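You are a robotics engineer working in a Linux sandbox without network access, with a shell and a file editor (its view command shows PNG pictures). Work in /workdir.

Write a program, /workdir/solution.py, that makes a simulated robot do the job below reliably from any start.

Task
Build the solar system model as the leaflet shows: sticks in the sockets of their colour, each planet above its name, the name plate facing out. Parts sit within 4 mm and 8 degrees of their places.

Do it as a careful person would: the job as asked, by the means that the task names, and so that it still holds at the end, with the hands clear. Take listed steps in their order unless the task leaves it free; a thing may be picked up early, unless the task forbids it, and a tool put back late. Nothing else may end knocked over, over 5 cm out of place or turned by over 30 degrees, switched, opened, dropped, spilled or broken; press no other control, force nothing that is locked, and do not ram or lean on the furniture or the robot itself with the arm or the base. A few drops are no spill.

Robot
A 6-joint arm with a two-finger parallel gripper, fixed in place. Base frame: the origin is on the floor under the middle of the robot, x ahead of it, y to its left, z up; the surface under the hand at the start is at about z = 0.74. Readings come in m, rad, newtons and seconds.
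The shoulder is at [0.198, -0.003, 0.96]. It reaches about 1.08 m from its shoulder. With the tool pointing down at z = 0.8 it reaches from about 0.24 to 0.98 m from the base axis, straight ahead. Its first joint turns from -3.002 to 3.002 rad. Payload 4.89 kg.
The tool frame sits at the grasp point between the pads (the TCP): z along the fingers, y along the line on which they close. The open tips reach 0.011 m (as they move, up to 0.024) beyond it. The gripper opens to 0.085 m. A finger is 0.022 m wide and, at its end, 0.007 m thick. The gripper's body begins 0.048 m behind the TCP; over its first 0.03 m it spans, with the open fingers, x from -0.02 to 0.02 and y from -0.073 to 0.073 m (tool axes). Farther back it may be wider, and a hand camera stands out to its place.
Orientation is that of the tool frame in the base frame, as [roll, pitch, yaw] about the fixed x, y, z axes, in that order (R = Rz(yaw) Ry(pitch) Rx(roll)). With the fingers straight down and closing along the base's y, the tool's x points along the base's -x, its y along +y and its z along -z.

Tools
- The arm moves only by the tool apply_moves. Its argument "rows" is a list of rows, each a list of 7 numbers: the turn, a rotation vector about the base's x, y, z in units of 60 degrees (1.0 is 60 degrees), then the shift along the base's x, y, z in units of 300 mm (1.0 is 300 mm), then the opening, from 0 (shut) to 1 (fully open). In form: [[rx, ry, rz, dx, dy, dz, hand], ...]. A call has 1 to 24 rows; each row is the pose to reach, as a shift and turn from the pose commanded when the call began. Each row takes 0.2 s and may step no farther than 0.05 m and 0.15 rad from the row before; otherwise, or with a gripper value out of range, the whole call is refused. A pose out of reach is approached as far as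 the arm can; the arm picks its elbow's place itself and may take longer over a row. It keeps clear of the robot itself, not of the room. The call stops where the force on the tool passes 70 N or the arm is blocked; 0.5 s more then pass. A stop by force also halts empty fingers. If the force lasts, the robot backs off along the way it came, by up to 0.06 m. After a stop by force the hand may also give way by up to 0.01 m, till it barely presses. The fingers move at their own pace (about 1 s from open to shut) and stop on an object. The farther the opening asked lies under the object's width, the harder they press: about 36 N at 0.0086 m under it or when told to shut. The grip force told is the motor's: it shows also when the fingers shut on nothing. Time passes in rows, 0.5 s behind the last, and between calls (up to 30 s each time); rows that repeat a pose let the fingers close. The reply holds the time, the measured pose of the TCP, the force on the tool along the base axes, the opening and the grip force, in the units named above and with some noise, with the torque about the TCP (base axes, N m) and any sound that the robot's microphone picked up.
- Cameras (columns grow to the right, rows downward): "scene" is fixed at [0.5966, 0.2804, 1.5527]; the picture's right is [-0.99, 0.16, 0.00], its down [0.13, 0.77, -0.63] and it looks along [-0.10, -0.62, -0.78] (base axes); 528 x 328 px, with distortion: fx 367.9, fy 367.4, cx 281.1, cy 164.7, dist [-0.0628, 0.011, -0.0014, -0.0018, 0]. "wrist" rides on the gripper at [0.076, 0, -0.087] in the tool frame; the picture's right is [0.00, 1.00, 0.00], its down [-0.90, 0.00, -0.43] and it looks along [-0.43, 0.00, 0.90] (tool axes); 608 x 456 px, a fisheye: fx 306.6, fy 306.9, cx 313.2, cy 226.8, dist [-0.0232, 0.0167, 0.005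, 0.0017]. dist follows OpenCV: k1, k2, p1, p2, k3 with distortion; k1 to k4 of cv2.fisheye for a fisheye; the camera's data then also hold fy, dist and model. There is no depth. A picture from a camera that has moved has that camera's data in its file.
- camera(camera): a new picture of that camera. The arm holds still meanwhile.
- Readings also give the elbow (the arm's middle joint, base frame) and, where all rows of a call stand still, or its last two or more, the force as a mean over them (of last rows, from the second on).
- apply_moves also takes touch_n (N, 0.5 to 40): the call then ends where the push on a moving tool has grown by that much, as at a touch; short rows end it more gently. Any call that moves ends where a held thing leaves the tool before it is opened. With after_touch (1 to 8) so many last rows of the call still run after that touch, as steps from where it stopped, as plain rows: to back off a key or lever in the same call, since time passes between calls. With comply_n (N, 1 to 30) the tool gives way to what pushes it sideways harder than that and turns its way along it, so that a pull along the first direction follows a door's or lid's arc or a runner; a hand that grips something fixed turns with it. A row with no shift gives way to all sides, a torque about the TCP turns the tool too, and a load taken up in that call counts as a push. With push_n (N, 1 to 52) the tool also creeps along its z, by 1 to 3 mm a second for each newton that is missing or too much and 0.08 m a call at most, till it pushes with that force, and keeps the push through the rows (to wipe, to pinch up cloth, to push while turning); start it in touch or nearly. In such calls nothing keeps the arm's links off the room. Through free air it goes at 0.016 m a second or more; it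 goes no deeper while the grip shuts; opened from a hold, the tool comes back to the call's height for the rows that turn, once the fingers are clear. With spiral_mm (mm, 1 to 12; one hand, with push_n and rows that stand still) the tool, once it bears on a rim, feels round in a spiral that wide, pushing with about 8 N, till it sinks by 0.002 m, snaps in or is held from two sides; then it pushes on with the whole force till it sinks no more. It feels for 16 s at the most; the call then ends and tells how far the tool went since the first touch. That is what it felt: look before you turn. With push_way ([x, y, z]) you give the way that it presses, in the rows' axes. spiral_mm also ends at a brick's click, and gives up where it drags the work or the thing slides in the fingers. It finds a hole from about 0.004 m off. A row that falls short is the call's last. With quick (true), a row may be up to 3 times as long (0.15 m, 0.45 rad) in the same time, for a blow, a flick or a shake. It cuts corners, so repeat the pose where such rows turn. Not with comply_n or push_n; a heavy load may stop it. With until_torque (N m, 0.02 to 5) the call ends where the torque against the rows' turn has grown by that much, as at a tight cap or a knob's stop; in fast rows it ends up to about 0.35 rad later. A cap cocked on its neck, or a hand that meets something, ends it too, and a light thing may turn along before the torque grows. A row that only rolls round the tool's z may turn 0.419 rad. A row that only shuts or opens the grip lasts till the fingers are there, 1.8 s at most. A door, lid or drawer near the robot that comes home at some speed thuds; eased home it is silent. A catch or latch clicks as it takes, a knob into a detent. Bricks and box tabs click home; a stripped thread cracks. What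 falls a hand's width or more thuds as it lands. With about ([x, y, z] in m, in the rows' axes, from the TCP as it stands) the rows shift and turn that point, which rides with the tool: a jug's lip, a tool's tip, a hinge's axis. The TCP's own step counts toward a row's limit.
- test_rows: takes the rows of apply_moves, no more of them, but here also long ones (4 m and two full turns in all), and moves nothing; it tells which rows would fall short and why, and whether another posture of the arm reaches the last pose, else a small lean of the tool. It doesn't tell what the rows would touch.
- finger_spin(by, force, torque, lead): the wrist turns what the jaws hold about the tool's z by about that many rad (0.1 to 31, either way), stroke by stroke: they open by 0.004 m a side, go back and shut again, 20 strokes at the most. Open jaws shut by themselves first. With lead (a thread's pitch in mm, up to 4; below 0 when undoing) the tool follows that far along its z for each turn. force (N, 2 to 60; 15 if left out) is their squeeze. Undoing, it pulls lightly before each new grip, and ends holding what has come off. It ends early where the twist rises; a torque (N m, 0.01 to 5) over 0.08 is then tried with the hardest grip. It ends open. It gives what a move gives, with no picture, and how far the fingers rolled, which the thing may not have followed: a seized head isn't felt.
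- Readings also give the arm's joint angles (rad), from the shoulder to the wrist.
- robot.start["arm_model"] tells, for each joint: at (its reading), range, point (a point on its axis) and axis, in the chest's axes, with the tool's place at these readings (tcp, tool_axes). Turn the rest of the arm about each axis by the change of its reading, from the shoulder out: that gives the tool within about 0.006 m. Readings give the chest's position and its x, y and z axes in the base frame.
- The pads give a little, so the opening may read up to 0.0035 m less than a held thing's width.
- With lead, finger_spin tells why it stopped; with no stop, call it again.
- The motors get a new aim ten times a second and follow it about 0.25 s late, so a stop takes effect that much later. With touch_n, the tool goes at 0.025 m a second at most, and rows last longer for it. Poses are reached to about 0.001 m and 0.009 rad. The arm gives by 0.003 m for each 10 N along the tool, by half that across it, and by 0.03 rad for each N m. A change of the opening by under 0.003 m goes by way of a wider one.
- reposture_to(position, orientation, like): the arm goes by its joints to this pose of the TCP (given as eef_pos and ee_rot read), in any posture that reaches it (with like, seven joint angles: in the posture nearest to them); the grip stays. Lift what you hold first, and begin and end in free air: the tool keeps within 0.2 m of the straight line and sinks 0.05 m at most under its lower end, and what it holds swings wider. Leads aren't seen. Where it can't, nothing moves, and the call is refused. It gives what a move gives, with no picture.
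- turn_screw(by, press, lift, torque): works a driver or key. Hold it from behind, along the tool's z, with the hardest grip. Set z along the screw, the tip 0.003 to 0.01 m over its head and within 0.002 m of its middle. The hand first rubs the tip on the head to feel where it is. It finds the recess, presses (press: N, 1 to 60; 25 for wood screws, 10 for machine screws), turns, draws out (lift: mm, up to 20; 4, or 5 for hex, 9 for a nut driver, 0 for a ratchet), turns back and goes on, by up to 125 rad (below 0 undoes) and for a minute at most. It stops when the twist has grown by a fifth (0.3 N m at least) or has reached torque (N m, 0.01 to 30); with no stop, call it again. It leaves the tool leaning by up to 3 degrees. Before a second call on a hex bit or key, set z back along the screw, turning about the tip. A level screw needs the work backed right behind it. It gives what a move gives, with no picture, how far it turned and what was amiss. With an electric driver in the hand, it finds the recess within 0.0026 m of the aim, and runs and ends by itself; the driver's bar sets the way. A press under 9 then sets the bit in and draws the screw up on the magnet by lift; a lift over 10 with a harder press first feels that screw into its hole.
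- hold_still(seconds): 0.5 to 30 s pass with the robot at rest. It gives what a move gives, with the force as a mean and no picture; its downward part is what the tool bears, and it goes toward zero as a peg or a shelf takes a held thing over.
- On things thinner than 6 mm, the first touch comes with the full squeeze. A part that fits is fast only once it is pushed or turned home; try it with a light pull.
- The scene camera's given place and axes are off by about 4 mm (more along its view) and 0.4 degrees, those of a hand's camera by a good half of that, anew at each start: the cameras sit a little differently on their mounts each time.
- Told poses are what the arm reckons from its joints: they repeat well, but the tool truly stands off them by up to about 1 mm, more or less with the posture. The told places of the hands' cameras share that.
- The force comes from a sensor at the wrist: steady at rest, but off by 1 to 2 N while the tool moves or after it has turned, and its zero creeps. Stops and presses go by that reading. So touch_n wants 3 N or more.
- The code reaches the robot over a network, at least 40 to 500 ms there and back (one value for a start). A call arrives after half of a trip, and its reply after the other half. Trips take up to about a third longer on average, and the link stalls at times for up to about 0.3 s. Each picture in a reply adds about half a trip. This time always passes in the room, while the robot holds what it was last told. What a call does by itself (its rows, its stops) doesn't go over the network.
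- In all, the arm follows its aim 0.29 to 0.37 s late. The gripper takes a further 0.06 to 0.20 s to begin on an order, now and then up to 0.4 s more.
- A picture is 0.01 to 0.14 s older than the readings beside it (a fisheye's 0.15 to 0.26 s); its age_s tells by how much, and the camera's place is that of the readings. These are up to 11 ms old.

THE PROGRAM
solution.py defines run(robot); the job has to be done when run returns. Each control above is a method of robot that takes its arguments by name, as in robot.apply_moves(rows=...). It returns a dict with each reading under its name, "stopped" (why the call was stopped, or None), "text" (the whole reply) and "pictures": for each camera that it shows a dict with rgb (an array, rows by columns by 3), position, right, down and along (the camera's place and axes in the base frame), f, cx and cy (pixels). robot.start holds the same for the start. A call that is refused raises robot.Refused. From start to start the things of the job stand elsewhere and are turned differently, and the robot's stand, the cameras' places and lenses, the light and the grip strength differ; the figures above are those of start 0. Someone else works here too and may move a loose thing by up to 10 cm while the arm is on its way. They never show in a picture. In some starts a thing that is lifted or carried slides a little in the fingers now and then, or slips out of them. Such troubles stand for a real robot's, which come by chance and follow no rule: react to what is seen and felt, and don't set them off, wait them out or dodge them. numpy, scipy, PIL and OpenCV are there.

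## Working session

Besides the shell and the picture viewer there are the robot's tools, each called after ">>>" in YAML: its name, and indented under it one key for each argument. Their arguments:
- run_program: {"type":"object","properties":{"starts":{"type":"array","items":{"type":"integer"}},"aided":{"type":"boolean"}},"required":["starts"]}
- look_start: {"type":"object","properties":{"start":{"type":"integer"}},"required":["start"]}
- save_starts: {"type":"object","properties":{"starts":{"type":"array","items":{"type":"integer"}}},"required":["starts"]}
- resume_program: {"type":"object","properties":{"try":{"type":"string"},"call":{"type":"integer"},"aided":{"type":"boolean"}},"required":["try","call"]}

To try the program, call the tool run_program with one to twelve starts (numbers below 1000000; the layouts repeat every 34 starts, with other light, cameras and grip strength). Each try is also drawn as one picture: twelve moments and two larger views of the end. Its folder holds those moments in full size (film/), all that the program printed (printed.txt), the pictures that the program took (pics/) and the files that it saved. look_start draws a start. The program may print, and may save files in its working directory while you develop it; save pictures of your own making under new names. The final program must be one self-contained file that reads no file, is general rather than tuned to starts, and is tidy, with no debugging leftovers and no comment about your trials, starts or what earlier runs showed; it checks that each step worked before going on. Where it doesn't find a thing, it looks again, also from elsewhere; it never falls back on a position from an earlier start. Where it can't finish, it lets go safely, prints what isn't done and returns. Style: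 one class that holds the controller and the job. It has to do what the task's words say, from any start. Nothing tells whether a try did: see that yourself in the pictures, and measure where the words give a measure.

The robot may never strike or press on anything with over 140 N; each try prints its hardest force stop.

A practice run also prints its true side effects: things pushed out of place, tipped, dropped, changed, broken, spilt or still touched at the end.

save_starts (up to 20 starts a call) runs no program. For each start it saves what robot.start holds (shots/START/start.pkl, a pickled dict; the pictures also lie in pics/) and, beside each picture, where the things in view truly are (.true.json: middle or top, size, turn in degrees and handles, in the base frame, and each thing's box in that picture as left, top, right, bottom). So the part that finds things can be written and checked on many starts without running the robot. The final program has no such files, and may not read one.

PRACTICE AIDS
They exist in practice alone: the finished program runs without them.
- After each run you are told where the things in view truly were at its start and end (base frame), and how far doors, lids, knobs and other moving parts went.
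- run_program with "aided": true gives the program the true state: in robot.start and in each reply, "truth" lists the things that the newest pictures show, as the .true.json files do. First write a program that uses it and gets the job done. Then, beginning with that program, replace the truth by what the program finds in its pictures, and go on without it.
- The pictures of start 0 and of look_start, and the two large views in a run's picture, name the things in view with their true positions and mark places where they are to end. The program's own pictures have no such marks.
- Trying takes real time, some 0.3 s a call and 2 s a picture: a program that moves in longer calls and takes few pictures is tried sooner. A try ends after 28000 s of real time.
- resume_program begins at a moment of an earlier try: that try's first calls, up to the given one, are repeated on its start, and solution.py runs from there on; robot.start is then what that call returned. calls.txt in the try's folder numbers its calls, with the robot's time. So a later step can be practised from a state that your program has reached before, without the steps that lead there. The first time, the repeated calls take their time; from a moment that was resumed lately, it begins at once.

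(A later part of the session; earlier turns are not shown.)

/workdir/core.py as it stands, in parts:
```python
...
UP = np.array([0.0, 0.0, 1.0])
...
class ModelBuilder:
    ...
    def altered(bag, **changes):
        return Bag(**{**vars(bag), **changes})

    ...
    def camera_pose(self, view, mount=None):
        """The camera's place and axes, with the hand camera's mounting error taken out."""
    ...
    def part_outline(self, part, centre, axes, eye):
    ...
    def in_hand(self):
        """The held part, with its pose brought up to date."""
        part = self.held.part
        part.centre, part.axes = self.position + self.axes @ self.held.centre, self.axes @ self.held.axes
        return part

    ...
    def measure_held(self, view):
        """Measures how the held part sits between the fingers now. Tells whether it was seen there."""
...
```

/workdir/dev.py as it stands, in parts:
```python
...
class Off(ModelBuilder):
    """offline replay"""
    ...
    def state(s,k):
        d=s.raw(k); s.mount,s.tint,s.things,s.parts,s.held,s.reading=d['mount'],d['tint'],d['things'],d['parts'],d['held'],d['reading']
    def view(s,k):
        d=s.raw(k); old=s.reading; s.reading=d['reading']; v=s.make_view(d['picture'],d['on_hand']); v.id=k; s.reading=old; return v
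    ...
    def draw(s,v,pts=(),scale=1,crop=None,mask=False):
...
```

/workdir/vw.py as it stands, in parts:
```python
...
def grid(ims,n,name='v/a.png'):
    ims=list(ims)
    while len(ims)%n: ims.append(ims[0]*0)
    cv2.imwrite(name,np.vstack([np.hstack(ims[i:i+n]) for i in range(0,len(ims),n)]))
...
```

```bash
cd /workdir; wc -l runs/010_start0/log.txt; grep "===" runs/010_start0/log.txt | grep end; grep -v candidate runs/010_start0/log.txt | cut -c1-210 | head -90
```

```text
2528 runs/010_start0/log.txt
[160s v23] === end red stick of Mars True real 129
[196s v26] === end red stick of Mercury True real 158
[234s v29] === end yellow stick of Earth True real 189
[553s v79] === end yellow stick of Venus False real 484
[652s v89] === end green stick of Saturn True real 622
[761s v104] === end green stick of Jupiter True real 723
[1011s v118] === end blue stick of Neptune True real 959
[1096s v123] === end blue stick of Uranus True real 1048
[1148s v131] === end Mars True real 1093
[1201s v139] === end Mercury True real 1139
[2403s v233] === end Earth False real 2481
[3900s v351] === end Saturn False real 4356
[3989s v369] === end Jupiter False real 4490
[5554s v491] === end Neptune False real 8267
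[7524s v826] === end Uranus False real 10617
[7688s v848] === end white stick of Sun True real 10755
[7777s v866] === end Sun False real 10830
[7847s v887] === end name plate False real 10893
[1s v1] find base [ 0.5206 -0.2918  3.9244  0.0004] 1.1078 0.7602
[5s v2] find base [ 0.5223 -0.2917  3.9299  0.0001] 1.2360 0.9463
[5s v2] find table [ 0.6384 -0.424   0.7831 -0.    ] 0.4467 0.7500
[22s v7] find base [ 0.5222 -0.2918  3.9314  0.0004] 1.3945 0.7617
[22s v7] find rack [ 0.6883 -0.0957  3.9227  0.0001] 1.0351 0.8186
[22s v7] find tray [ 0.288  -0.4916  3.9251 -0.0002] 1.0196 0.8044
[22s v7] find leaflet [ 0.6543 -0.419   3.8044  0.0002] 1.0544 0.6716
[22s v7] find bin [ 0.4031 -0.8277  3.9293  0.0002] 0.8018 0.6951
[51s v13] calibrate [ 0.5207 -0.2936  3.9274  0.      0.0002 -0.0009  0.0011  0.0036  0.0004  0.0024] 0.9278 [-0.0648 -0.0769]
[51s v13] === install red stick of Mars
[57s v13] grip red stick of Mars [ 0.6478 -0.0947  0.7972] (array([0., 0., 0.]), np.float64(-3.141592653589793)) room 0.0067 gap 0.0200 direct True [ 0.  0. -1.]
[57s v14]       truth red stick [ 0.648 -0.093  0.773] tilt 0 yaw -135.0 z [0.748, 0.798]
[57s v14]   hover [ 0.6485 -0.0944  0.7727] [ 0.0007  0.0003 -0.    ] [ 0.0131 -0.004   0.9999] 0.9167 0.6461
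[61s v14]   at grip [-0.0003 -0.0002 -0.0006] True
[62s v14]   shut 0.0081 [0.0, -0.8, 0.3]
[70s v14] seat red stick of Mars [ 0.4464 -0.263   0.807 ] (array([-0.    , -0.0131,  0.    ]), np.float64(-3.141592653589794)) room 0.0042
[70s v15]       truth red stick [ 0.447 -0.262  0.826] tilt 1 yaw -135.0 z [0.801, 0.851]
[70s v15]   held [0.0009 0.0002 0.0001] [-0.001   0.0515  0.    ] 0.4118 0.1732
[78s v15] set down red stick of Mars [0.7793 0.0559 0.7913] (array([0., 0., 0.]), np.float64(-2.7925268031909276)) 0.0400
[82s v15]   down [ 0.      0.0002 -0.0024] [-0.1, 0.0, 0.0]
[88s v16]       truth red stick [0.779 0.057 0.765] tilt 0 yaw -115.0 z [0.74, 0.79]
[88s v16] study red stick of Mars [0.7773 0.054  0.7647] 0.9643 0.8197
[91s v17]   side red stick of Mars [0.7764 0.0537 0.7615] 0.8304 0.7480
[96s v18]   side red stick of Mars [0.7796 0.0555 0.7654] 0.6786 0.5581
[104s v19]   side red stick of Mars [0.7794 0.0558 0.7653] 0.5966 0.5257
[109s v20]   side red stick of Mars [0.779  0.0554 0.7649] 0.6107 0.5388
[112s v20] grip red stick of Mars [0.779  0.0553 0.7894] (array([0., 0., 0.]), np.float64(2.5530432094229822)) room 0.0310 gap 0.0200 direct True [ 0.0083  0.0048 -1.    ]
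[112s v21]   hover [0.7791 0.0556 0.7649] [ 0.0001  0.0002 -0.    ] [ 0.0202 -0.0265  0.9994] 0.7143 0.6431
[117s v21]   at grip [-0.0006 -0.0002 -0.0001] True
[118s v21]   shut 0.0081 [0.0, 0.5, 0.2]
[128s v21] seat red stick of Mars [ 0.4466 -0.2624  0.8075] (array([-0.0261, -0.007 ,  0.    ]), np.float64(1.8325957145940461)) room 0.0046
[128s v22]       truth red stick [ 0.447 -0.262  0.826] tilt 1 yaw -156.0 z [0.801, 0.851]
[128s v22]   held [0.0011 0.0001 0.0001] [-0.0003  0.0629  0.    ] 0.7000 0.3233
[128s v22]   base [-0.0001  0.0002  0.0001  0.0001] 0.9258
[130s v22]   over [-0.0006 -0.0002  0.0001] [-0.0001 -0.0034 -0.0001]
[132s v22]   touch [-0.0001 -0.0007  0.0176] [1.4, -1.9, -0.2]
[135s v22]   push {} [-0.     -0.0006  0.0074] [2.3, -3.0, 1.1]
[155s v22]    reply ['the tool went since the first touch: [-0.0015, 0.0022, -0.0013]']
[155s v22]   push {'spiral_mm': 3} [-0.0016  0.002  -0.0021] [6.0, -1.6, 5.7]
[160s v23]       truth red stick [ 0.445 -0.259  0.783] tilt 0 yaw -156.0 z [0.758, 0.808]
[160s v23] check red stick of Mars [-0.0015  0.0015  0.    ] [-0.0263  0.0296  0.9992] 0.7714 0.2305
[160s v23] === end red stick of Mars True real 129
[160s v23] === install red stick of Mercury
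[164s v23] grip red stick of Mercury [ 0.6508 -0.169   0.7972] (array([0., 0., 0.]), np.float64(1.5707963267948966)) room 0.0067 gap 0.0200 direct True [ 0.  0. -1.]
[164s v24]       truth red stick [ 0.651 -0.167  0.773] tilt 0 yaw -135.0 z [0.748, 0.798]
[164s v24]   hover [ 0.6511 -0.1693  0.7727] [ 0.0003 -0.0003 -0.    ] [ 0.0012 -0.0068  1.    ] 0.9722 0.7536
[168s v24]   at grip [ 0.0005  0.0001 -0.0007] True
[170s v24]   shut 0.0081 [-0.5, 0.7, 0.7]
[175s v24] seat red stick of Mercury [ 0.5    -0.2432  0.8067] (array([-0.0068,  0.    ,  0.    ]), np.float64(1.5707963267948963)) room 0.0038
[175s v25]       truth red stick [ 0.5   -0.241  0.825] tilt 0 yaw -135.0 z [0.8, 0.851]
[175s v25]   held [ 0.0004  0.0002 -0.0001] [-0.001   0.0382  0.    ] 0.7134 0.2621
[175s v25]   base [-0.0023  0.0027 -0.0052  0.    ] 0.9065
[178s v25]   over [-0.0007  0.0005 -0.0003] [-0.0034 -0.0006  0.003 ]
[179s v25]   touch [ 0.0004 -0.0002  0.0185] [-0.4, -1.0, -0.1]
[182s v25]   push {} [ 0.0001 -0.0008  0.0129] [-0.6, -3.6, 1.5]
[191s v25]    reply ['the tool went since the first touch: [-0.0005, -0.0018, -0.0002]', 'stopped in row 8: it sank and bears again, or is held from two sides; the commanded pose is now the measured one']
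[191s v25]   push {'spiral_mm': 3} [-0.0003 -0.0023 -0.0007] [-0.1, -1.4, 0.2]
[196s v26]       truth red stick [ 0.498 -0.24   0.783] tilt 0 yaw -135.0 z [0.758, 0.808]
[196s v26] check red stick of Mercury [ 0.0002 -0.0005 -0.    ] [-0.0016 -0.0101  0.9999] 0.9653 0.2310
[196s v26] === end red stick of Mercury True real 158
[196s v26] === install yellow stick of Earth
[201s v26] grip yellow stick of Earth [ 0.719  -0.0245  0.8092] (array([0., 0., 0.]), np.float64(1.5707963267948966)) room 0.0113 gap 0.0200 direct True [ 0.  0. -1.]
[201s v27]       truth yellow stick [ 0.719 -0.023  0.783] tilt 0 yaw -135.0 z [0.748, 0.818]
[201s v27]   hover [ 0.7196 -0.0246  0.7827] [ 0.0006 -0.0001 -0.    ] [ 0.0031 -0.0043  1.    ] 0.9500 0.8104
[205s v27]   at grip [-0.0006 -0.0004 -0.0005] True
[207s v27]   shut 0.0081 [1.0, -0.4, -0.2]
[214s v27] seat yellow stick of Earth [ 0.5831 -0.2644  0.8191] (array([-0.0043,  0.    ,  0.    ]), np.float64(1.5707963267948966)) room 0.0162
[214s v28]       truth yellow stick [ 0.584 -0.262  0.835] tilt 0 yaw -135.0 z [0.8, 0.87]
[214s v28]   held [ 0.001   0.0002 -0.0001] [-0.0016  0.0433  0.    ] 0.8750 0.4834
[214s v28]   base [-0.0002 -0.0002  0.0008  0.    ] 0.9087
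[216s v28]   over [-0.0003  0.0003 -0.    ] [0.001 0.    0.   ]
[218s v28]   touch [-0.0002  0.0002  0.0195] [-0.4, 0.0, 0.5]
[220s v28]   push {} [-0.0001 -0.      0.0194] [-1.2, 0.7, 7.3]
[229s v28]    reply ['the tool went since the first touch: [0.0022, -0.0002, -0.02]', 'stopped in row 8: it sank and bears again, or is held from two sides; the commanded pose is now the measured one']
[229s v28]   push {'spiral_mm': 3} [ 0.0018 -0.0002 -0.0008] [0.5, 0.1, 1.2]
[234s v29]       truth yellow stick [ 0.583 -0.263  0.793] tilt 0 yaw -135.0 z [0.758, 0.828]
[234s v29] check yellow stick of Earth [-0.0001 -0.0005 -0.    ] [ 0.0029 -0.009   1.    ] 0.9000 0.5671
[234s v29] === end yellow stick of Earth True real 189
[234s v29] === install yellow stick of Venus
[238s v29] grip yellow stick of Venus [ 0.722  -0.0988  0.8092] (array([0., 0., 0.]), np.float64(1.5707963267948966)) room 0.0113 gap 0.0200 direct True [ 0.  0. -1.]
[238s v30]       truth yellow stick [ 0.723 -0.097  0.783] tilt 0 yaw -135.0 z [0.748, 0.818]
[238s v30]   hover [ 0.7224 -0.0987  0.7827] [0.0004 0.0001 0.    ] [0.0009 0.0013 1.    ] 0.9500 0.8001
[243s v30]   at grip [-0.0001  0.0001  0.0004] True
[244s v30]   shut 0.0081 [0.5, -0.4, 0.2]
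[254s v30] seat yellow stick of Venus [ 0.4942 -0.348   0.8201] (array([ 0.0013, -0.    ,  0.    ]), np.float64(1.5707963267948966)) room 0.0171
[254s v31]       truth yellow stick [ 0.495 -0.346  0.836] tilt 0 yaw -135.0 z [0.801, 0.871]
[254s v31]   held [ 0.0014  0.0001 -0.0002] [-0.0005  0.0646  0.    ] 0.8846 0.4297
[254s v31]   base [ 0.0005 -0.     -0.001  -0.    ] 0.9660
[256s v31]   over [-0.0008  0.0001  0.0002] [ 0.0001 -0.0011 -0.0002]
[258s v31]   touch [-0.0005 -0.0003  0.0192] [0.6, -0.3, 0.7]
```

View /workdir/runs/010_start0/film.png

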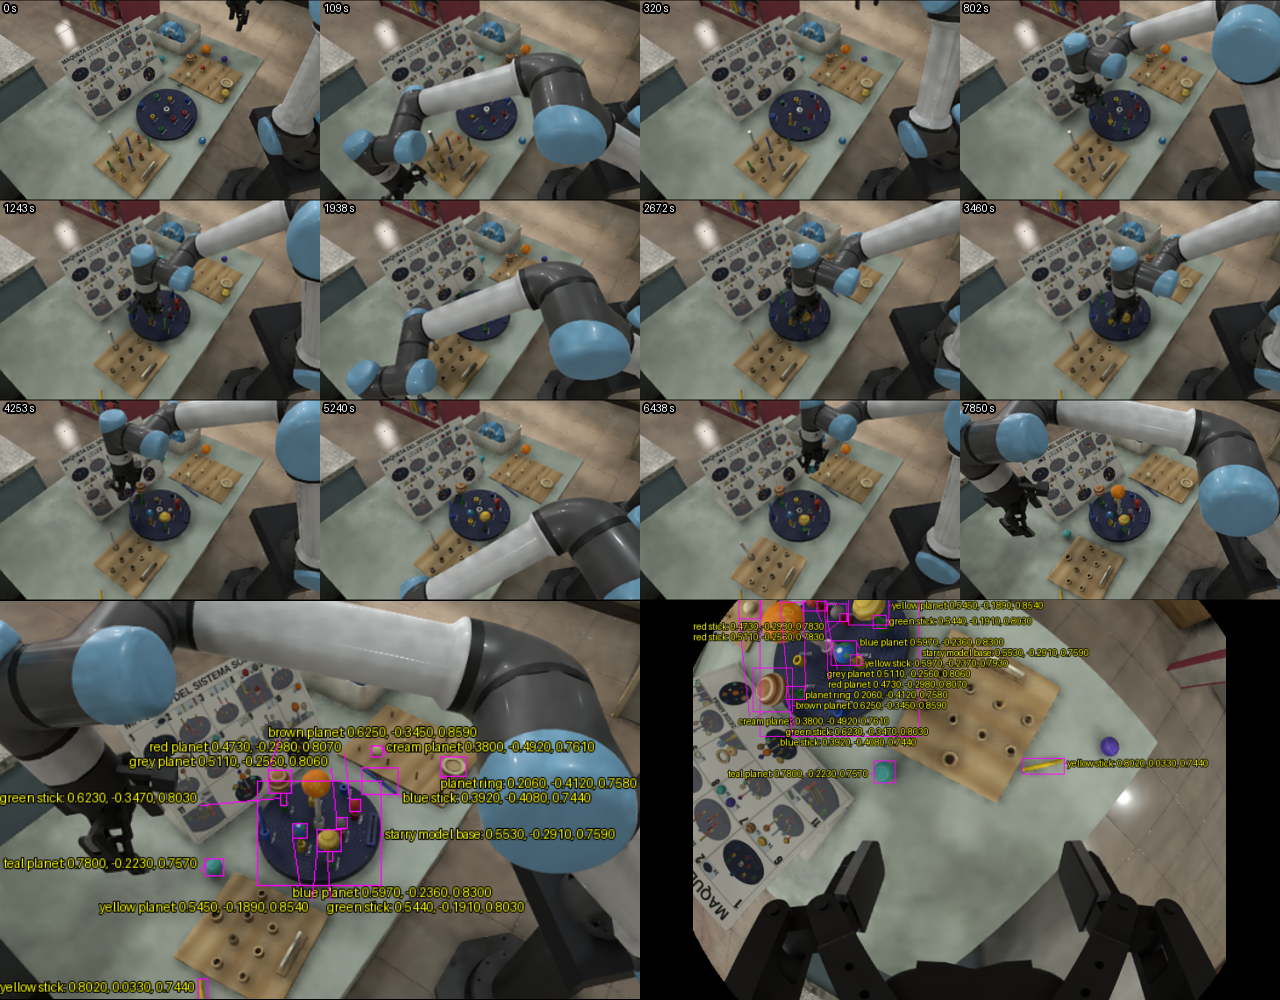

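```bash
cd /workdir && cat > t5.py <<'E'
from dev import *
from vw import grid
ims=[]
o=Off('010_start0')
for k in (15,25,28,31):
    o.state(k); v=o.view(k); e=o.camera_pose(v)[0]; p=o.in_hand()
    c=(p.centre-0.01*UP,480)
    ims.append(o.draw(v,[],4,c,mask=False))
    o.measure_held(v); q=o.altered(p); p=o.in_hand()
    a=o.part_outline(q,q.centre,q.axes,e)
    ims.append(o.draw(v,[a],4,c,mask=True))
grid(ims[::2]+ims[1::2],4)
E
python3 t5.py; grep -v candidate runs/010_start0/log.txt | cut -c1-170 | sed -n '91,125p'
```

```text
  held [0.0009 0.0002 0.0001] [-0.001   0.0515  0.    ] 0.4118 0.1732
  held [ 0.0004  0.0002 -0.0001] [-0.001   0.0382  0.    ] 0.7134 0.2621
  held [ 0.001   0.0002 -0.0001] [-0.0016  0.0433  0.    ] 0.8750 0.4834
  held [ 0.0014  0.0001 -0.0002] [-0.0005  0.0646  0.    ] 0.8846 0.4297
[260s v31]   push {} [-0.0004 -0.0006  0.0191] [0.0, 1.1, 7.4]
[269s v31]    reply ['the tool went since the first touch: [0.0009, -0.003, -0.0139]', 'stopped in row 8: it sank and bears again, or is held from two sides; the commande
[269s v31]   push {'spiral_mm': 3} [ 0.0005 -0.0036  0.0051] [0.8, 1.1, 0.1]
[273s v31] seat yellow stick of Venus [ 0.4947 -0.3483  0.8199] (array([ 0.0659, -0.0005,  0.    ]), np.float64(1.5708127220379908)) room 0.0166
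[273s v32]       truth yellow stick [ 0.495 -0.346  0.838] tilt 6 yaw -133.0 z [0.802, 0.873]
[273s v32]   held [-0.0026  0.0001 -0.0002] [-0.0013 -0.1007  0.    ] 0.7980 -0.2095
[282s v32] set down yellow stick of Venus [0.7992 0.0374 0.804 ] (array([0., 0., 0.]), np.float64(1.7453292519943298)) 0.0400
[286s v32]   down [ 0.0006 -0.0004 -0.0061] [-0.1, 0.0, 0.2]
[293s v33] study yellow stick of Venus [0.8    0.0307 0.7708] 0.6607 0.4936
[296s v34]   side yellow stick of Venus [0.7998 0.0319 0.7711] 0.5570 0.2687
[303s v35]   side yellow stick of Venus [0.7998 0.0319 0.771 ] 0.4472 0.1856
[320s v40] find base [ 0.5517 -0.2918  4.4232  0.0009] 1.3738 0.6253
[320s v40] find rack [ 0.6869 -0.0981  0.7756 -0.0003] 0.8690 0.7059
[320s v40] find tray [ 0.285  -0.4924  3.925  -0.0002] 1.0219 0.8304
[330s v41]       truth yellow stick [0.798 0.046 0.744] tilt 90 yaw -171.0 z [0.739, 0.749]
[330s v41] study yellow stick of Venus [0.7988 0.0443 0.7418] 0.9821 0.7515
[333s v42]   side yellow stick of Venus [0.7987 0.0446 0.7441] 0.8750 0.4814
[336s v43]   side yellow stick of Venus [0.7988 0.0446 0.7442] 0.7857 0.4285
[342s v44]   side yellow stick of Venus [0.7988 0.0446 0.7441] 0.7679 0.4449
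[347s v45]   side yellow stick of Venus [0.7987 0.0447 0.7441] 0.7000 0.4491
[353s v45] grip yellow stick of Venus [0.7907 0.0966 0.763 ] (array([-1.035 , -0.1593,  0.    ]), np.float64(1.7235509792118129)) room 0.0400 gap 0.0200 direct True [-0.4
[353s v46]   hover [0.7981 0.0438 0.7441] [-0.0006 -0.001  -0.    ] [ 0.1542 -0.9866 -0.0532] 0.8750 0.6694
[357s v46]   at grip [ 0.0001 -0.0002  0.0003] True
[359s v46]   shut 0.0000 [-0.8, 0.3, 0.4]
[370s v47]       truth yellow stick [0.803 0.038 0.744] tilt 90 yaw 10.0 z [0.739, 0.749]
[384s v51] find base [ 0.5519 -0.2918  4.4209  0.0009] 1.3906 0.6597
[384s v51] find rack [ 0.687  -0.0982  0.7765 -0.0003] 0.8650 0.7283
[384s v51] find tray [ 0.2851 -0.4923  3.9238 -0.0002] 1.0235 0.8533
[392s v52] study yellow stick of Venus [0.8033 0.0365 0.7419] 1.0000 0.7106
[396s v53]   side yellow stick of Venus [0.8033 0.0368 0.744 ] 0.7411 0.4679
[400s v54]   side yellow stick of Venus [0.8034 0.0369 0.7441] 0.7500 0.4188
[404s v55]   side yellow stick of Venus [0.8033 0.0369 0.7441] 0.7366 0.4456
[411s v56]   side yellow stick of Venus [0.8031 0.0377 0.7442] 0.6964 0.4290
[416s v56] grip yellow stick of Venus [0.794  0.0893 0.763 ] (array([-1.0312, -0.1826,  0.    ]), np.float64(1.7460310704254782)) room 0.0400 gap 0.0200 direct True [-0.4
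[416s v57]   hover [0.8028 0.0359 0.7442] [-0.0003 -0.0018 -0.    ] [ 0.1745 -0.9836 -0.0452] 0.8214 0.6191
```

View /workdir/v/a.png

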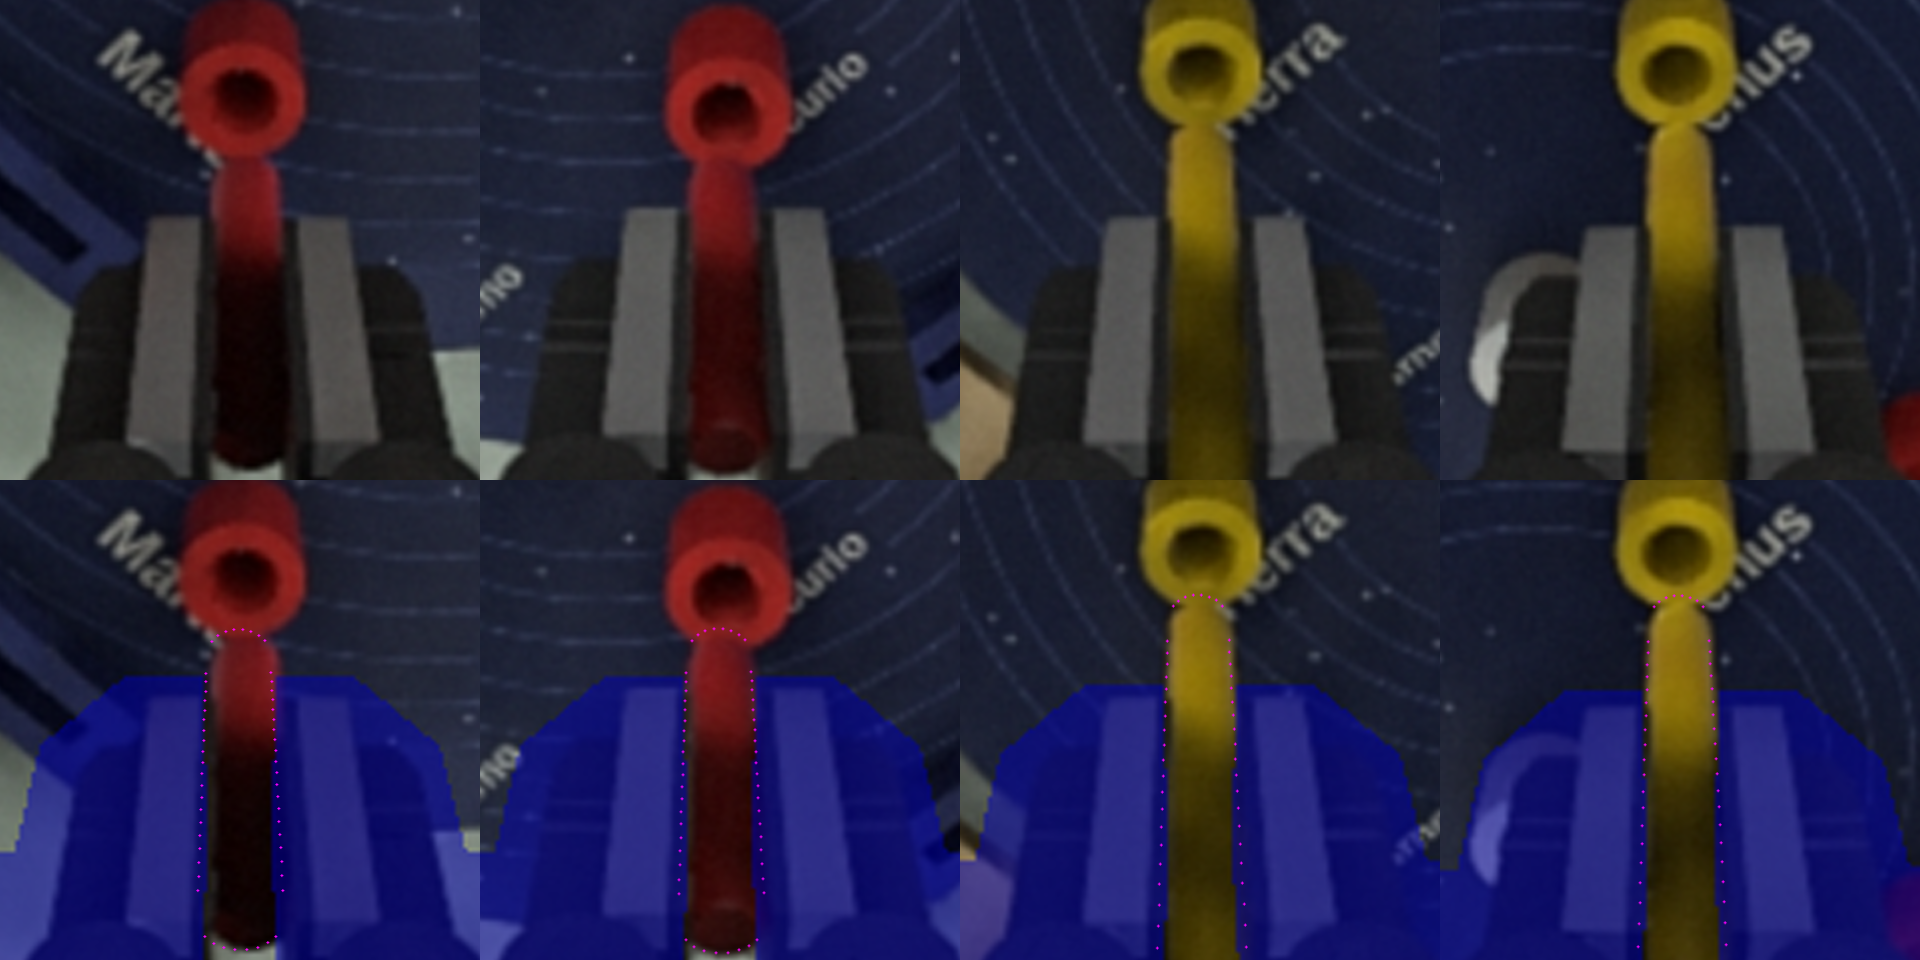

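```bash
cd /workdir && F=runs/010_start0/log.txt; a=$(grep -n "install green stick of Saturn" $F | cut -d: -f1); b=$(grep -n "install Earth" $F | cut -d: -f1); sed -n "${a},$((b+50))p" $F | grep -v "candidate\|find \|at grip\|shut\| side \|  over " | sed 's/np.float64//; s/array//; s/  */ /g' | cut -c1-150
```

```text
[553s v79] === install green stick of Saturn
[557s v79] grip green stick of Saturn [ 0.7614 -0.067 0.8292] (([0., 0., 0.]), (1.5707963267948966)) room 0.0116 gap 0.0200 direct True [ 0. 0. -1.]
[557s v80] truth green stick [ 0.759 -0.061 0.793] tilt 0 yaw -135.0 z [0.748, 0.838]
[557s v80] hover [ 0.7589 -0.0646 0.7927] [-0.0025 0.0024 -0. ] [-0.0208 0.0378 0.9991] 0.5652 0.4605
[570s v80] seat green stick of Saturn [ 0.5417 -0.194 0.8397] (([ 0.0378, -0. , 0. ]), (1.5707963267948966)) room 0.0334
[570s v81] truth green stick [ 0.542 -0.19 0.847] tilt 2 yaw -135.0 z [0.802, 0.892]
[570s v81] held [-0.0001 0.0001 -0.0001] [ 0. 0.0029 -0. ] 0.8702 0.4766
[570s v81] base [-0.0006 0.0001 -0.0012 0. ] 0.3836
[576s v82] truth green stick [ 0.79 -0.087 1.035] tilt 12 yaw 127.0 z [0.989, 1.08]
[581s v83] truth green stick [ 0.519 -0.266 1.035] tilt 12 yaw 104.0 z [0.99, 1.08]
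[585s v84] truth green stick [ 0.565 -0.562 1.035] tilt 11 yaw 86.0 z [0.99, 1.08]
[589s v85] truth green stick [ 0.358 -0.743 1.034] tilt 3 yaw 67.0 z [0.989, 1.08]
[592s v86] truth green stick [ 0.208 -0.576 1.035] tilt 12 yaw 59.0 z [0.99, 1.08]
[601s v86] seat green stick of Saturn [ 0.5412 -0.1923 0.8395] (([-0.0394, -0.0106, 0. ]), (-1.3089977979358078)) room 0.0358
[601s v87] truth green stick [ 0.542 -0.195 0.846] tilt 2 yaw 60.0 z [0.801, 0.891]
[601s v87] held [-0.0002 0.0001 0.0001] [-0.0005 -0.0082 0. ] 0.5938 0.2884
[601s v87] base [-0.0002 -0.0008 -0.0062 0. ] 0.5670
[605s v87] touch [0.0006 0. 0.0247] [0.2, -0.8, 1.0]
[608s v87] push {} [0.0006 0.0001 0.0242] [-0.9, 0.4, 7.1]
[626s v87] reply ['the tool went since the first touch: [0.0016, -0.0009, -0.0009]']
[626s v87] push {'spiral_mm': 3} [ 0.0022 -0.0007 0.0231] [-2.7, 0.5, 7.2]
[630s v87] seat green stick of Saturn [ 0.5415 -0.193 0.8397] (([-0.0316, -0.008 , 0. ]), (-1.3089893374143142)) room 0.0360
[630s v88] truth green stick [ 0.543 -0.195 0.847] tilt 2 yaw 61.0 z [0.801, 0.892]
[630s v88] held [ 0.0002 -0. 0.0014] [ 0.0003 -0.0381 -0. ] 0.6562 0.3322
[630s v88] base [ 0. -0.0002 -0.0043 0. ] 0.5816
[634s v88] touch [-0.0002 0. 0.0223] [0.0, 0.0, 0.3]
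[636s v88] push {} [-0.0002 -0.0002 0.0217] [-0.7, 1.2, 9.5]
[648s v88] reply ['the tool went since the first touch: [-0.0003, 0.004, -0.0199]', 'stopped in row 8: it sank and bears again, or is held from two si
[648s v88] push {'spiral_mm': 3} [-0.0004 0.0038 0.0019] [0.5, -0.8, 1.6]
[652s v89] truth green stick [ 0.541 -0.193 0.809] tilt 2 yaw 61.0 z [0.764, 0.854]
[652s v89] check green stick of Saturn [-0.0005 -0.0021 -0. ] [-0.0116 -0.0354 0.9993] 0.8810 0.5308
[652s v89] === end green stick of Saturn True real 622
[652s v89] === install green stick of Jupiter
[655s v89] grip green stick of Jupiter [ 0.6162 -0.1328 0.8292] (([0., 0., 0.]), (-1.0471975511965976)) room 0.0182 gap 0.0200 direct True [ 0. 0. -1.
[655s v90] truth green stick [ 0.613 -0.128 0.793] tilt 0 yaw -135.0 z [0.748, 0.838]
[655s v90] hover [ 0.6144 -0.1305 0.7927] [-0.0018 0.0023 -0.0001] [-0.0271 0.0426 0.9987] 0.8333 0.4221
[668s v90] seat green stick of Jupiter [ 0.6211 -0.35 0.8405] (([0.0437, 0.0252, 0. ]), (-1.0471975511965979)) room 0.0366
[668s v91] truth green stick [ 0.621 -0.348 0.847] tilt 2 yaw -135.0 z [0.801, 0.892]
[668s v91] held [0.0012 0.0001 0.0001] [-0.0009 0.0364 -0. ] 0.9000 0.2256
[668s v91] base [ 0.0004 0.0002 0.0003 -0. ] 0.4554
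[673s v92] truth green stick [ 0.788 -0.086 1.034] tilt 11 yaw -82.0 z [0.989, 1.079]
[678s v93] truth green stick [ 0.518 -0.266 1.035] tilt 11 yaw -106.0 z [0.989, 1.08]
[682s v94] truth green stick [ 0.563 -0.56 1.035] tilt 11 yaw -124.0 z [0.989, 1.08]
[686s v95] truth green stick [ 0.357 -0.741 1.034] tilt 3 yaw -144.0 z [0.989, 1.079]
[690s v96] truth green stick [ 0.207 -0.573 1.035] tilt 11 yaw -151.0 z [0.989, 1.08]
[698s v96] seat green stick of Jupiter [ 0.6218 -0.3488 0.8406] (([0.0134, 0.0045, 0. ]), (-1.3090030685555876)) room 0.0370
[698s v97] truth green stick [ 0.622 -0.347 0.846] tilt 1 yaw -151.0 z [0.801, 0.891]
[698s v97] held [-0. 0.0003 -0.0001] [-0.0024 0.0031 -0. ] 0.9333 0.1915
[698s v97] base [ 0.0002 -0.0004 -0.0079 -0. ] 0.4999
[704s v98] truth green stick [ 0.788 -0.086 1.034] tilt 11 yaw -82.0 z [0.989, 1.08]
[709s v99] truth green stick [ 0.518 -0.266 1.034] tilt 11 yaw -106.0 z [0.989, 1.08]
[713s v100] truth green stick [ 0.563 -0.56 1.035] tilt 11 yaw -124.0 z [0.989, 1.08]
[716s v101] truth green stick [ 0.357 -0.741 1.034] tilt 3 yaw -144.0 z [0.989, 1.079]
[720s v102] truth green stick [ 0.207 -0.574 1.035] tilt 11 yaw -152.0 z [0.99, 1.08]
[729s v102] seat green stick of Jupiter [ 0.6216 -0.3489 0.8405] (([0.0098, 0.006 , 0. ]), (-1.3090150648712353)) room 0.0369
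[729s v103] truth green stick [ 0.621 -0.347 0.847] tilt 1 yaw -151.0 z [0.802, 0.892]
[729s v103] held [-0. 0. 0.] [-0.0001 0.0003 -0. ] 0.8333 0.2696
[729s v103] base [ 0.0005 -0.0006 -0.009 -0. ] 0.5549
[735s v103] touch [0.0008 0.0005 0.0031] [0.1, 0.8, 1.6]
[737s v103] push {} [0.001 0.0003 0.0023] [-0.4, 0.3, 6.3]
[755s v103] reply ['the tool went since the first touch: [0.0001, 0.0005, -0.0008]']
[755s v103] push {'spiral_mm': 3} [0.0006 0.0009 0.0014] [0.9, -0.5, 6.2]
[761s v104] truth green stick [ 0.62 -0.348 0.807] tilt 2 yaw -151.0 z [0.762, 0.852]
[761s v104] check green stick of Jupiter [-0.0009 -0.0008 -0. ] [-0.0189 -0.0139 0.9997] 0.8810 0.3749
[761s v104] === end green stick of Jupiter True real 723
[761s v104] === install blue stick of Neptune
[765s v104] grip blue stick of Neptune [ 0.6906 -0.1371 0.8493] (([0., 0., 0.]), (-1.3089969389957479)) room 0.0400 gap 0.0200 direct True [ 0. 0. -1.
[765s v105] hover [ 0.688 -0.1347 0.8027] [-0.0026 0.0023 -0.0001] [-0.0185 0.0403 0.999 ] 0.7556 0.1852
[776s v105] seat blue stick of Neptune [ 0.6692 -0.2821 0.86 ] (([0.0423, 0.0113, 0. ]), (-1.3089969389957474)) room 0.0400
[776s v106] held [0.0012 0. 0.0001] [-0.0003 0.0279 -0. ] 0.7353 0.3987
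[776s v106] base [-0.0006 0.0003 -0.0044 0. ] 0.5924
[782s v106] touch [ 0.0001 -0.0003 0.0056] [0.5, 0.7, 1.7]
[784s v106] push {} [ 0.0005 -0.0006 0.0049] [-0.1, 0.2, 8.0]
[802s v106] reply ['the tool went since the first touch: [-0.0001, -0.0007, -0.0008]']
[802s v106] push {'spiral_mm': 3} [ 0.0005 -0.0015 0.0045] [0.7, -0.6, 7.9]
[807s v106] seat blue stick of Neptune [ 0.6687 -0.2822 0.86 ] (([0.0152, 0.0044, 0. ]), (-1.3089991464856543)) room 0.0400
[807s v107] held [ 0.0005 0. -0.0002] [-0.0002 0.0184 -0. ] 0.7059 0.3611
[807s v107] base [ 0.0001 0.0003 -0.0026 0. ] 0.5786
[813s v107] touch [0.0002 0.0001 0.005 ] [0.0, 0.3, 1.4]
[815s v107] push {} [ 0.0004 -0.0003 0.0042] [-0.6, 0.5, 7.9]
[833s v107] reply ['the tool went since the first touch: [0.0003, 0.0009, -0.0007]']
[833s v107] push {'spiral_mm': 3} [0.0006 0.0008 0.0038] [-0.8, -0.2, 6.7]
[838s v107] seat blue stick of Neptune [ 0.6687 -0.2818 0.8599] (([-0.0027, -0.0002, 0. ]), (-1.308996290907727)) room 0.0400
[838s v108] held [-0.0001 0. 0.0002] [-0.0005 -0.0029 -0. ] 0.6111 0.3266
[838s v108] base [ 0.0003 -0.0001 -0.0005 0. ] 0.5863
[843s v108] touch [ 0.0002 -0. 0.0042] [-0.9, 0.2, 1.4]
[846s v108] push {} [ 0.0007 -0.0003 0.0033] [-0.7, 0.7, 8.5]
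[864s v108] reply ['the tool went since the first touch: [-0.0011, 0.0004, -0.0007]']
[864s v108] push {'spiral_mm': 3} [-0.0006 0.0001 0.0029] [2.2, -1.1, 7.8]
[872s v108] set down blue stick of Neptune [0.7793 0.156 0.8436] (([0., 0., 0.]), (-1.396263401595464)) 0.0400
[877s v108] down [ 0.0005 0.0005 -0.0046] [0.1, -0.1, 0.8]
[884s v109] study blue stick of Neptune [0.7795 0.1562 0.7921] 0.9643 0.3692
[905s v113] grip blue stick of Neptune [0.7795 0.157 0.8403] (([0., 0., 0.]), (2.1978210519801786)) room 0.0400 gap 0.0200 direct True [ 0.0022 -0.000
[905s v114] hover [0.7793 0.1569 0.7938] [-0.0001 -0.0001 -0. ] [ 0.0013 -0.0059 1. ] 0.8929 0.5373
[918s v114] seat blue stick of Neptune [ 0.669 -0.2821 0.8601] (([-0.0038, -0.0022, 0. ]), (2.0943951023931953)) room 0.0400
[918s v115] held [-0.0006 0.0001 -0.0006] [-0.0004 -0.0014 -0. ] 0.8529 0.4840
[918s v115] base [-0.001 0.0006 0.0104 0. ] 0.6477
[924s v115] touch [ 0.0002 -0.0001 0.0052] [0.6, 0.8, 2.3]
[926s v115] push {} [ 0.0003 -0.0002 0.0045] [0.0, 0.4, 7.3]
[944s v115] reply ['the tool went since the first touch: [0.0014, 0.0001, -0.0011]']
[944s v115] push {'spiral_mm': 3} [0.0014 0.0001 0.0035] [-1.4, -0.1, 7.4]
[949s v115] seat blue stick of Neptune [ 0.6683 -0.2807 0.8594] (([-0.0049, -0.0033, 0. ]), (2.0943938542506895)) room 0.0400
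[949s v116] held [-0.0002 0.0002 0.0001] [-0.0007 -0.01 -0. ] 0.7941 0.5262
[949s v116] base [-0.0003 -0.0004 0.0031 0. ] 0.6444
[954s v116] touch [ 0. -0.0002 0.0042] [-0.4, -0.5, 1.2]
[957s v116] push {} [ 0.0006 -0.0006 0.0036] [-1.4, 0.1, 8.5]
[975s v116] reply ['the tool went since the first touch: [0.0004, -0.0001, -0.0008]']
[975s v116] push {'spiral_mm': 3} [ 0.0013 -0.001 0.0029] [-0.4, 0.7, 8.4]
[979s v116] seat blue stick of Neptune [ 0.668 -0.2805 0.8595] (([-0.0131, -0.0089, 0. ]), (2.0943863323547864)) room 0.0400
[979s v117] held [-0.0006 0.0001 -0.0003] [-0.0002 -0.0076 -0. ] 0.8529 0.4759
[979s v117] base [ 0.0003 0.0003 -0.0005 0. ] 0.6500
[985s v117] touch [-0.0001 -0. 0.004 ] [0.5, -0.4, 1.1]
[988s v117] push {} [ 0.0005 -0.0007 0.0034] [-0.6, 0.8, 8.7]
[1006s v117] reply ['the tool went since the first touch: [0.0, -0.001, -0.0007]']
[1006s v117] push {'spiral_mm': 3} [ 0.0006 -0.0016 0.0027] [0.7, 1.8, 8.7]
[1011s v118] check blue stick of Neptune [-0.0015 -0.0004 -0. ] [-0.0258 -0.0072 0.9996] 0.7955 0.4230
[1011s v118] === end blue stick of Neptune True real 959
[1011s v118] === install blue stick of Uranus
[1015s v118] grip blue stick of Uranus [ 0.6877 -0.0628 0.8493] (([0., 0., 0.]), (2.0943951023931953)) room 0.0210 gap 0.0200 direct True [ 0. 0. -1.]
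[1015s v119] truth blue stick [ 0.684 -0.058 0.803] tilt 0 yaw -135.0 z [0.748, 0.858]
[1015s v119] hover [ 0.6858 -0.0612 0.8028] [-0.0019 0.0016 -0. ] [-0.0212 0.0239 0.9995] 0.7727 0.4089
[1028s v119] seat blue stick of Uranus [ 0.4831 -0.3753 0.8601] (([0.0302, 0.0081, 0. ]), (1.8325957145940461)) room 0.0400
[1028s v120] truth blue stick [ 0.482 -0.372 0.856] tilt 2 yaw -151.0 z [0.801, 0.911]
[1028s v120] held [0.0009 0.0002 0.0001] [-0.0009 0.0209 0. ] 0.8889 0.4052
[1028s v120] base [ 0.0012 -0.0003 -0.007 0. ] 0.6582
[1032s v120] touch [-0.0005 -0. 0.0194] [0.6, -0.1, 0.2]
[1035s v120] push {} [-0.0001 -0.0008 0.0192] [0.0, 1.4, 6.3]
[1053s v120] reply ['the tool went since the first touch: [0.0017, -0.0013, -0.0013]']
[1053s v120] push {'spiral_mm': 3} [ 0.0023 -0.0018 0.0181] [-0.7, 0.9, 6.5]
[1057s v120] seat blue stick of Uranus [ 0.4838 -0.3752 0.8602] (([0.0507, 0.0126, 0. ]), (1.8326201733692962)) room 0.0400
[1057s v121] truth blue stick [ 0.483 -0.37 0.858] tilt 5 yaw -152.0 z [0.803, 0.913]
[1057s v121] held [ 0.0004 0.0002 -0.0001] [-0.0006 0.0137 0. ] 0.7222 0.4100
[1057s v121] base [-0. 0.0002 0.0004 0. ] 0.6250
[1061s v121] touch [-0.0002 0.0002 0.0181] [0.2, -0.8, -0.1]
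[1064s v121] push {} [-0.0002 -0.0002 0.018 ] [1.0, -1.1, 6.5]
[1082s v121] reply ['the tool went since the first touch: [0.0022, -0.0011, -0.0012]']
[1082s v121] push {'spiral_mm': 3} [ 0.0022 -0.0015 0.0166] [-1.6, -0.7, 6.7]
[1086s v121] seat blue stick of Uranus [ 0.484 -0.3752 0.8602] (([0.0641, 0.0156, 0. ]), (1.8326462845071891)) room 0.0400
[1086s v122] truth blue stick [ 0.483 -0.369 0.858] tilt 7 yaw -153.0 z [0.803, 0.914]
[1086s v122] held [ 0.0005 0. -0.0002] [ 0.0008 0.0161 -0.0001] 0.5143 0.3709
[1086s v122] base [-0.0001 0.0001 -0.0006 0. ] 0.6213
[1092s v122] touch [-0.0002 0.0007 -0.0033] [-0.1, -0.3, 0.0]
[1096s v123] truth blue stick [ 0.482 -0.368 0.814] tilt 10 yaw -153.0 z [0.759, 0.869]
[1096s v123] check blue stick of Uranus [ 0.0003 -0.0023 -0.0001] [-0.0002 -0.0366 0.9993] 0.6818 0.3525
[1096s v123] === end blue stick of Uranus True real 1048
[1096s v123] === install Mars
[1100s v124] truth red planet [ 0.293 -0.535 0.759] tilt 0 yaw 148.0 z [0.748, 0.771]
[1100s v124] study Mars [ 0.2926 -0.5354 0.7555] 0.9167 0.7655
[1127s v128] grip Mars [ 0.293 -0.5361 0.7733] (([0., 0., 0.]), (-2.356194490192345)) room 0.0118 gap 0.0370 direct True [ 0. 0. -1.]
[1127s v129] hover [ 0.2929 -0.5362 0.7586] [-0. -0.0001 -0. ] [0. 0. 1.] 0.7500 0.6749
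[1139s v129] seat Mars [ 0.4703 -0.2976 0.8222] (([0., 0., 0.]), (-2.356194490192345)) room 0.0078
[1139s v130] truth red planet [ 0.47 -0.297 0.855] tilt 1 yaw 151.0 z [0.844, 0.867]
[1139s v130] held [-0.0004 0.0003 0.0004] [ 0. 0. -0.] 0.7931 0.5359
[1139s v130] base [-0.0001 -0.0006 -0.0002 0. ] 0.4314
[1139s v130] support [ 0.0012 -0.002 0. ] [-0.0177 -0.0203 0.9996] 0.7778 0.1046
[1145s v130] touch [ 0.0006 -0.0001 0.0004] [-0.2, -0.2, 2.0]
[1148s v131] truth red planet [ 0.472 -0.299 0.81 ] tilt 2 yaw 151.0 z [0.798, 0.821]
[1148s v131] check Mars [0.0005 0.0001 0.0002] [0. 0. 1.] 0.8333 0.7736
[1148s v131] === end Mars True real 1093
[1148s v131] === install Mercury
[1153s v132] truth grey planet [ 0.435 -0.45 0.75 ] tilt 0 yaw 75.0 z [0.74, 0.76]
[1153s v132] study Mercury [ 0.4344 -0.4508 0.7489] 0.8636 0.6469
[1179s v136] grip Mercury [ 0.4345 -0.4509 0.7655] (([0., 0., 0.]), (0.7853981633974483)) room 0.0040 gap 0.0340 direct True [ 0. 0. -1.]
[1179s v137] hover [ 0.4342 -0.4507 0.7486] [-0.0003 0.0002 -0. ] [0. 0. 1.] 0.6061 0.7277
[1191s v137] seat Mercury [ 0.5117 -0.2575 0.8228] (([0., 0., 0.]), (0.7853981633974483)) room 0.0066
[1191s v138] truth grey planet [ 0.512 -0.257 0.852] tilt 0 yaw 78.0 z [0.843, 0.862]
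[1191s v138] held [-0.0001 0.0001 0.0004] [-0. -0. 0.] 0.6897 0.5302
[1191s v138] base [-0. -0.0001 0.0031 0. ] 0.4964
[1191s v138] support [-0.0009 0.0003 -0. ] [-0.0142 -0.0031 0.9999] 0.7353 0.1660
[1197s v138] touch [ 0.0004 -0.0002 0.0018] [0.3, 0.6, 2.1]
[1201s v139] truth grey planet [ 0.51 -0.257 0.81 ] tilt 2 yaw 78.0 z [0.799, 0.82]
[1201s v139] check Mercury [0.0005 0.0001 0.0003] [0. 0. 1.] 0.8542 0.6377
[1201s v139] === end Mercury True real 1139
[1201s v139] === install Earth
[1204s v140] truth blue planet [ 0.402 -0.129 0.754] tilt 0 yaw 167.0 z [0.74, 0.768]
[1204s v140] study Earth [ 0.402 -0.1294 0.7516] 0.9583 0.3159
[1226s v144] grip Earth [ 0.4016 -0.1297 0.7651] (([0., 0., 0.]), (-2.356194490192345)) room 0.0400 gap 0.0420 direct True [ 0. 0. -1.]
[1226s v145] hover [ 0.4017 -0.1302 0.7533] [ 0.0002 -0.0005 -0. ] [0. 0. 1.] 1.0000 0.2750
[1238s v145] seat Earth [ 0.5976 -0.2387 0.8425] (([0., 0., 0.]), (-2.356194490192345)) room 0.0103
[1238s v146] truth blue planet [ 0.598 -0.238 0.88 ] tilt 0 yaw 167.0 z [0.866, 0.894]
[1238s v146] held [-0. 0.0004 -0.0004] [-0. 0. 0.] 0.5806 0.2066
[1238s v146] base [ 0.0001 -0.0001 0. 0. ] 0.6163
[1238s v146] support [-0.0017 -0.0016 0. ] [-0.0257 -0.0377 0.999 ] 0.5750 0.5337
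[1243s v146] touch [0.0003 0.0001 0.0053] [0.1, -0.5, 1.2]
[1246s v146] push {} [ 0.0007 -0.0004 0.0048] [0.0, -0.5, 7.4]
[1264s v146] reply ['the tool went since the first touch: [-0.0021, -0.0019, -0.0006]']
[1264s v146] push {'spiral_mm': 3} [-0.0022 -0.0015 0.0044] [1.1, 0.0, 8.7]
[1268s v146] seat Earth [ 0.5945 -0.2412 0.8421] (([0., 0., 0.]), (-2.3561944901923044)) room 0.0103
[1268s v147] truth blue planet [ 0.595 -0.24 0.88 ] tilt 3 yaw 167.0 z [0.865, 0.896]
[1268s v147] held [ 0.0002 -0. -0.0001] [-0. -0. -0.] 0.9000 0.2351
[1268s v147] base [-0.0004 0.0003 -0.0019 0. ] 0.5637
[1268s v147] support [-0.0016 -0.0009 -0. ] [-0.0537 -0.0547 0.9971] 0.8000 0.5473
[1274s v147] touch [-0.0002 0.0003 0.0049] [1.1, 0.9, 0.1]
[1276s v147] push {} [ 0.0008 -0.0007 0.0043] [0.2, 0.8, 8.6]
[1294s v147] reply ['the tool went since the first touch: [-0.0016, -0.0016, -0.0006]']
[1294s v147] push {'spiral_mm': 3} [-0.0013 -0.002 0.004 ] [1.8, 1.6, 6.9]
[1298s v147] seat Earth [ 0.5919 -0.2428 0.842 ] (([0., 0., 0.]), (-2.356194490192305)) room 0.0103
[1298s v148] truth blue planet [ 0.592 -0.242 0.88 ] tilt 9 yaw 166.0 z [0.863, 0.897]
[1298s v148] held [ 0. 0.0001 -0.0005] [-0. 0. 0.] 0.9677 0.2692
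[1298s v148] base [-0.0002 -0. -0.0001 0. ] 0.6250
[1298s v148] support [0.0011 0.0009 0. ] [-0.0318 -0.0387 0.9987] 0.9000 0.4691
[1304s v148] touch [-0.0001 -0.0003 0.0052] [0.0, -0.6, 0.8]
[1306s v148] push {} [-0.0002 -0.0005 0.0047] [-0.6, -1.2, 6.9]
[1324s v148] reply ['the tool went since the first touch: [-0.0014, -0.0021, -0.0006]']
[1324s v148] push {'spiral_mm': 3} [-0.0013 -0.0029 0.0045] [0.1, 0.7, 5.6]
[1334s v148] set down Earth [0.7788 0.156 0.7661] (([0., 0., 0.]), (-2.443460952792061)) 0.0400
[1339s v148] down [ 0.0002 -0.0007 -0.0005] [-0.1, 0.6, -0.5]
[1346s v149] truth blue planet [0.78 0.158 0.754] tilt 0 yaw 161.0 z [0.74, 0.768]
[1346s v149] study Earth [0.7804 0.1557 0.7522] 0.9167 0.3128
[1368s v153] grip Earth [0.7806 0.1564 0.7654] (([0., 0., 0.]), (2.0943951023931953)) room 0.0400 gap 0.0420 direct True [ 0. 0. -1.]
[1368s v154] hover [0.7802 0.1561 0.7536] [-0.0004 -0.0002 -0. ] [0. 0. 1.] 0.6250 0.3365
```

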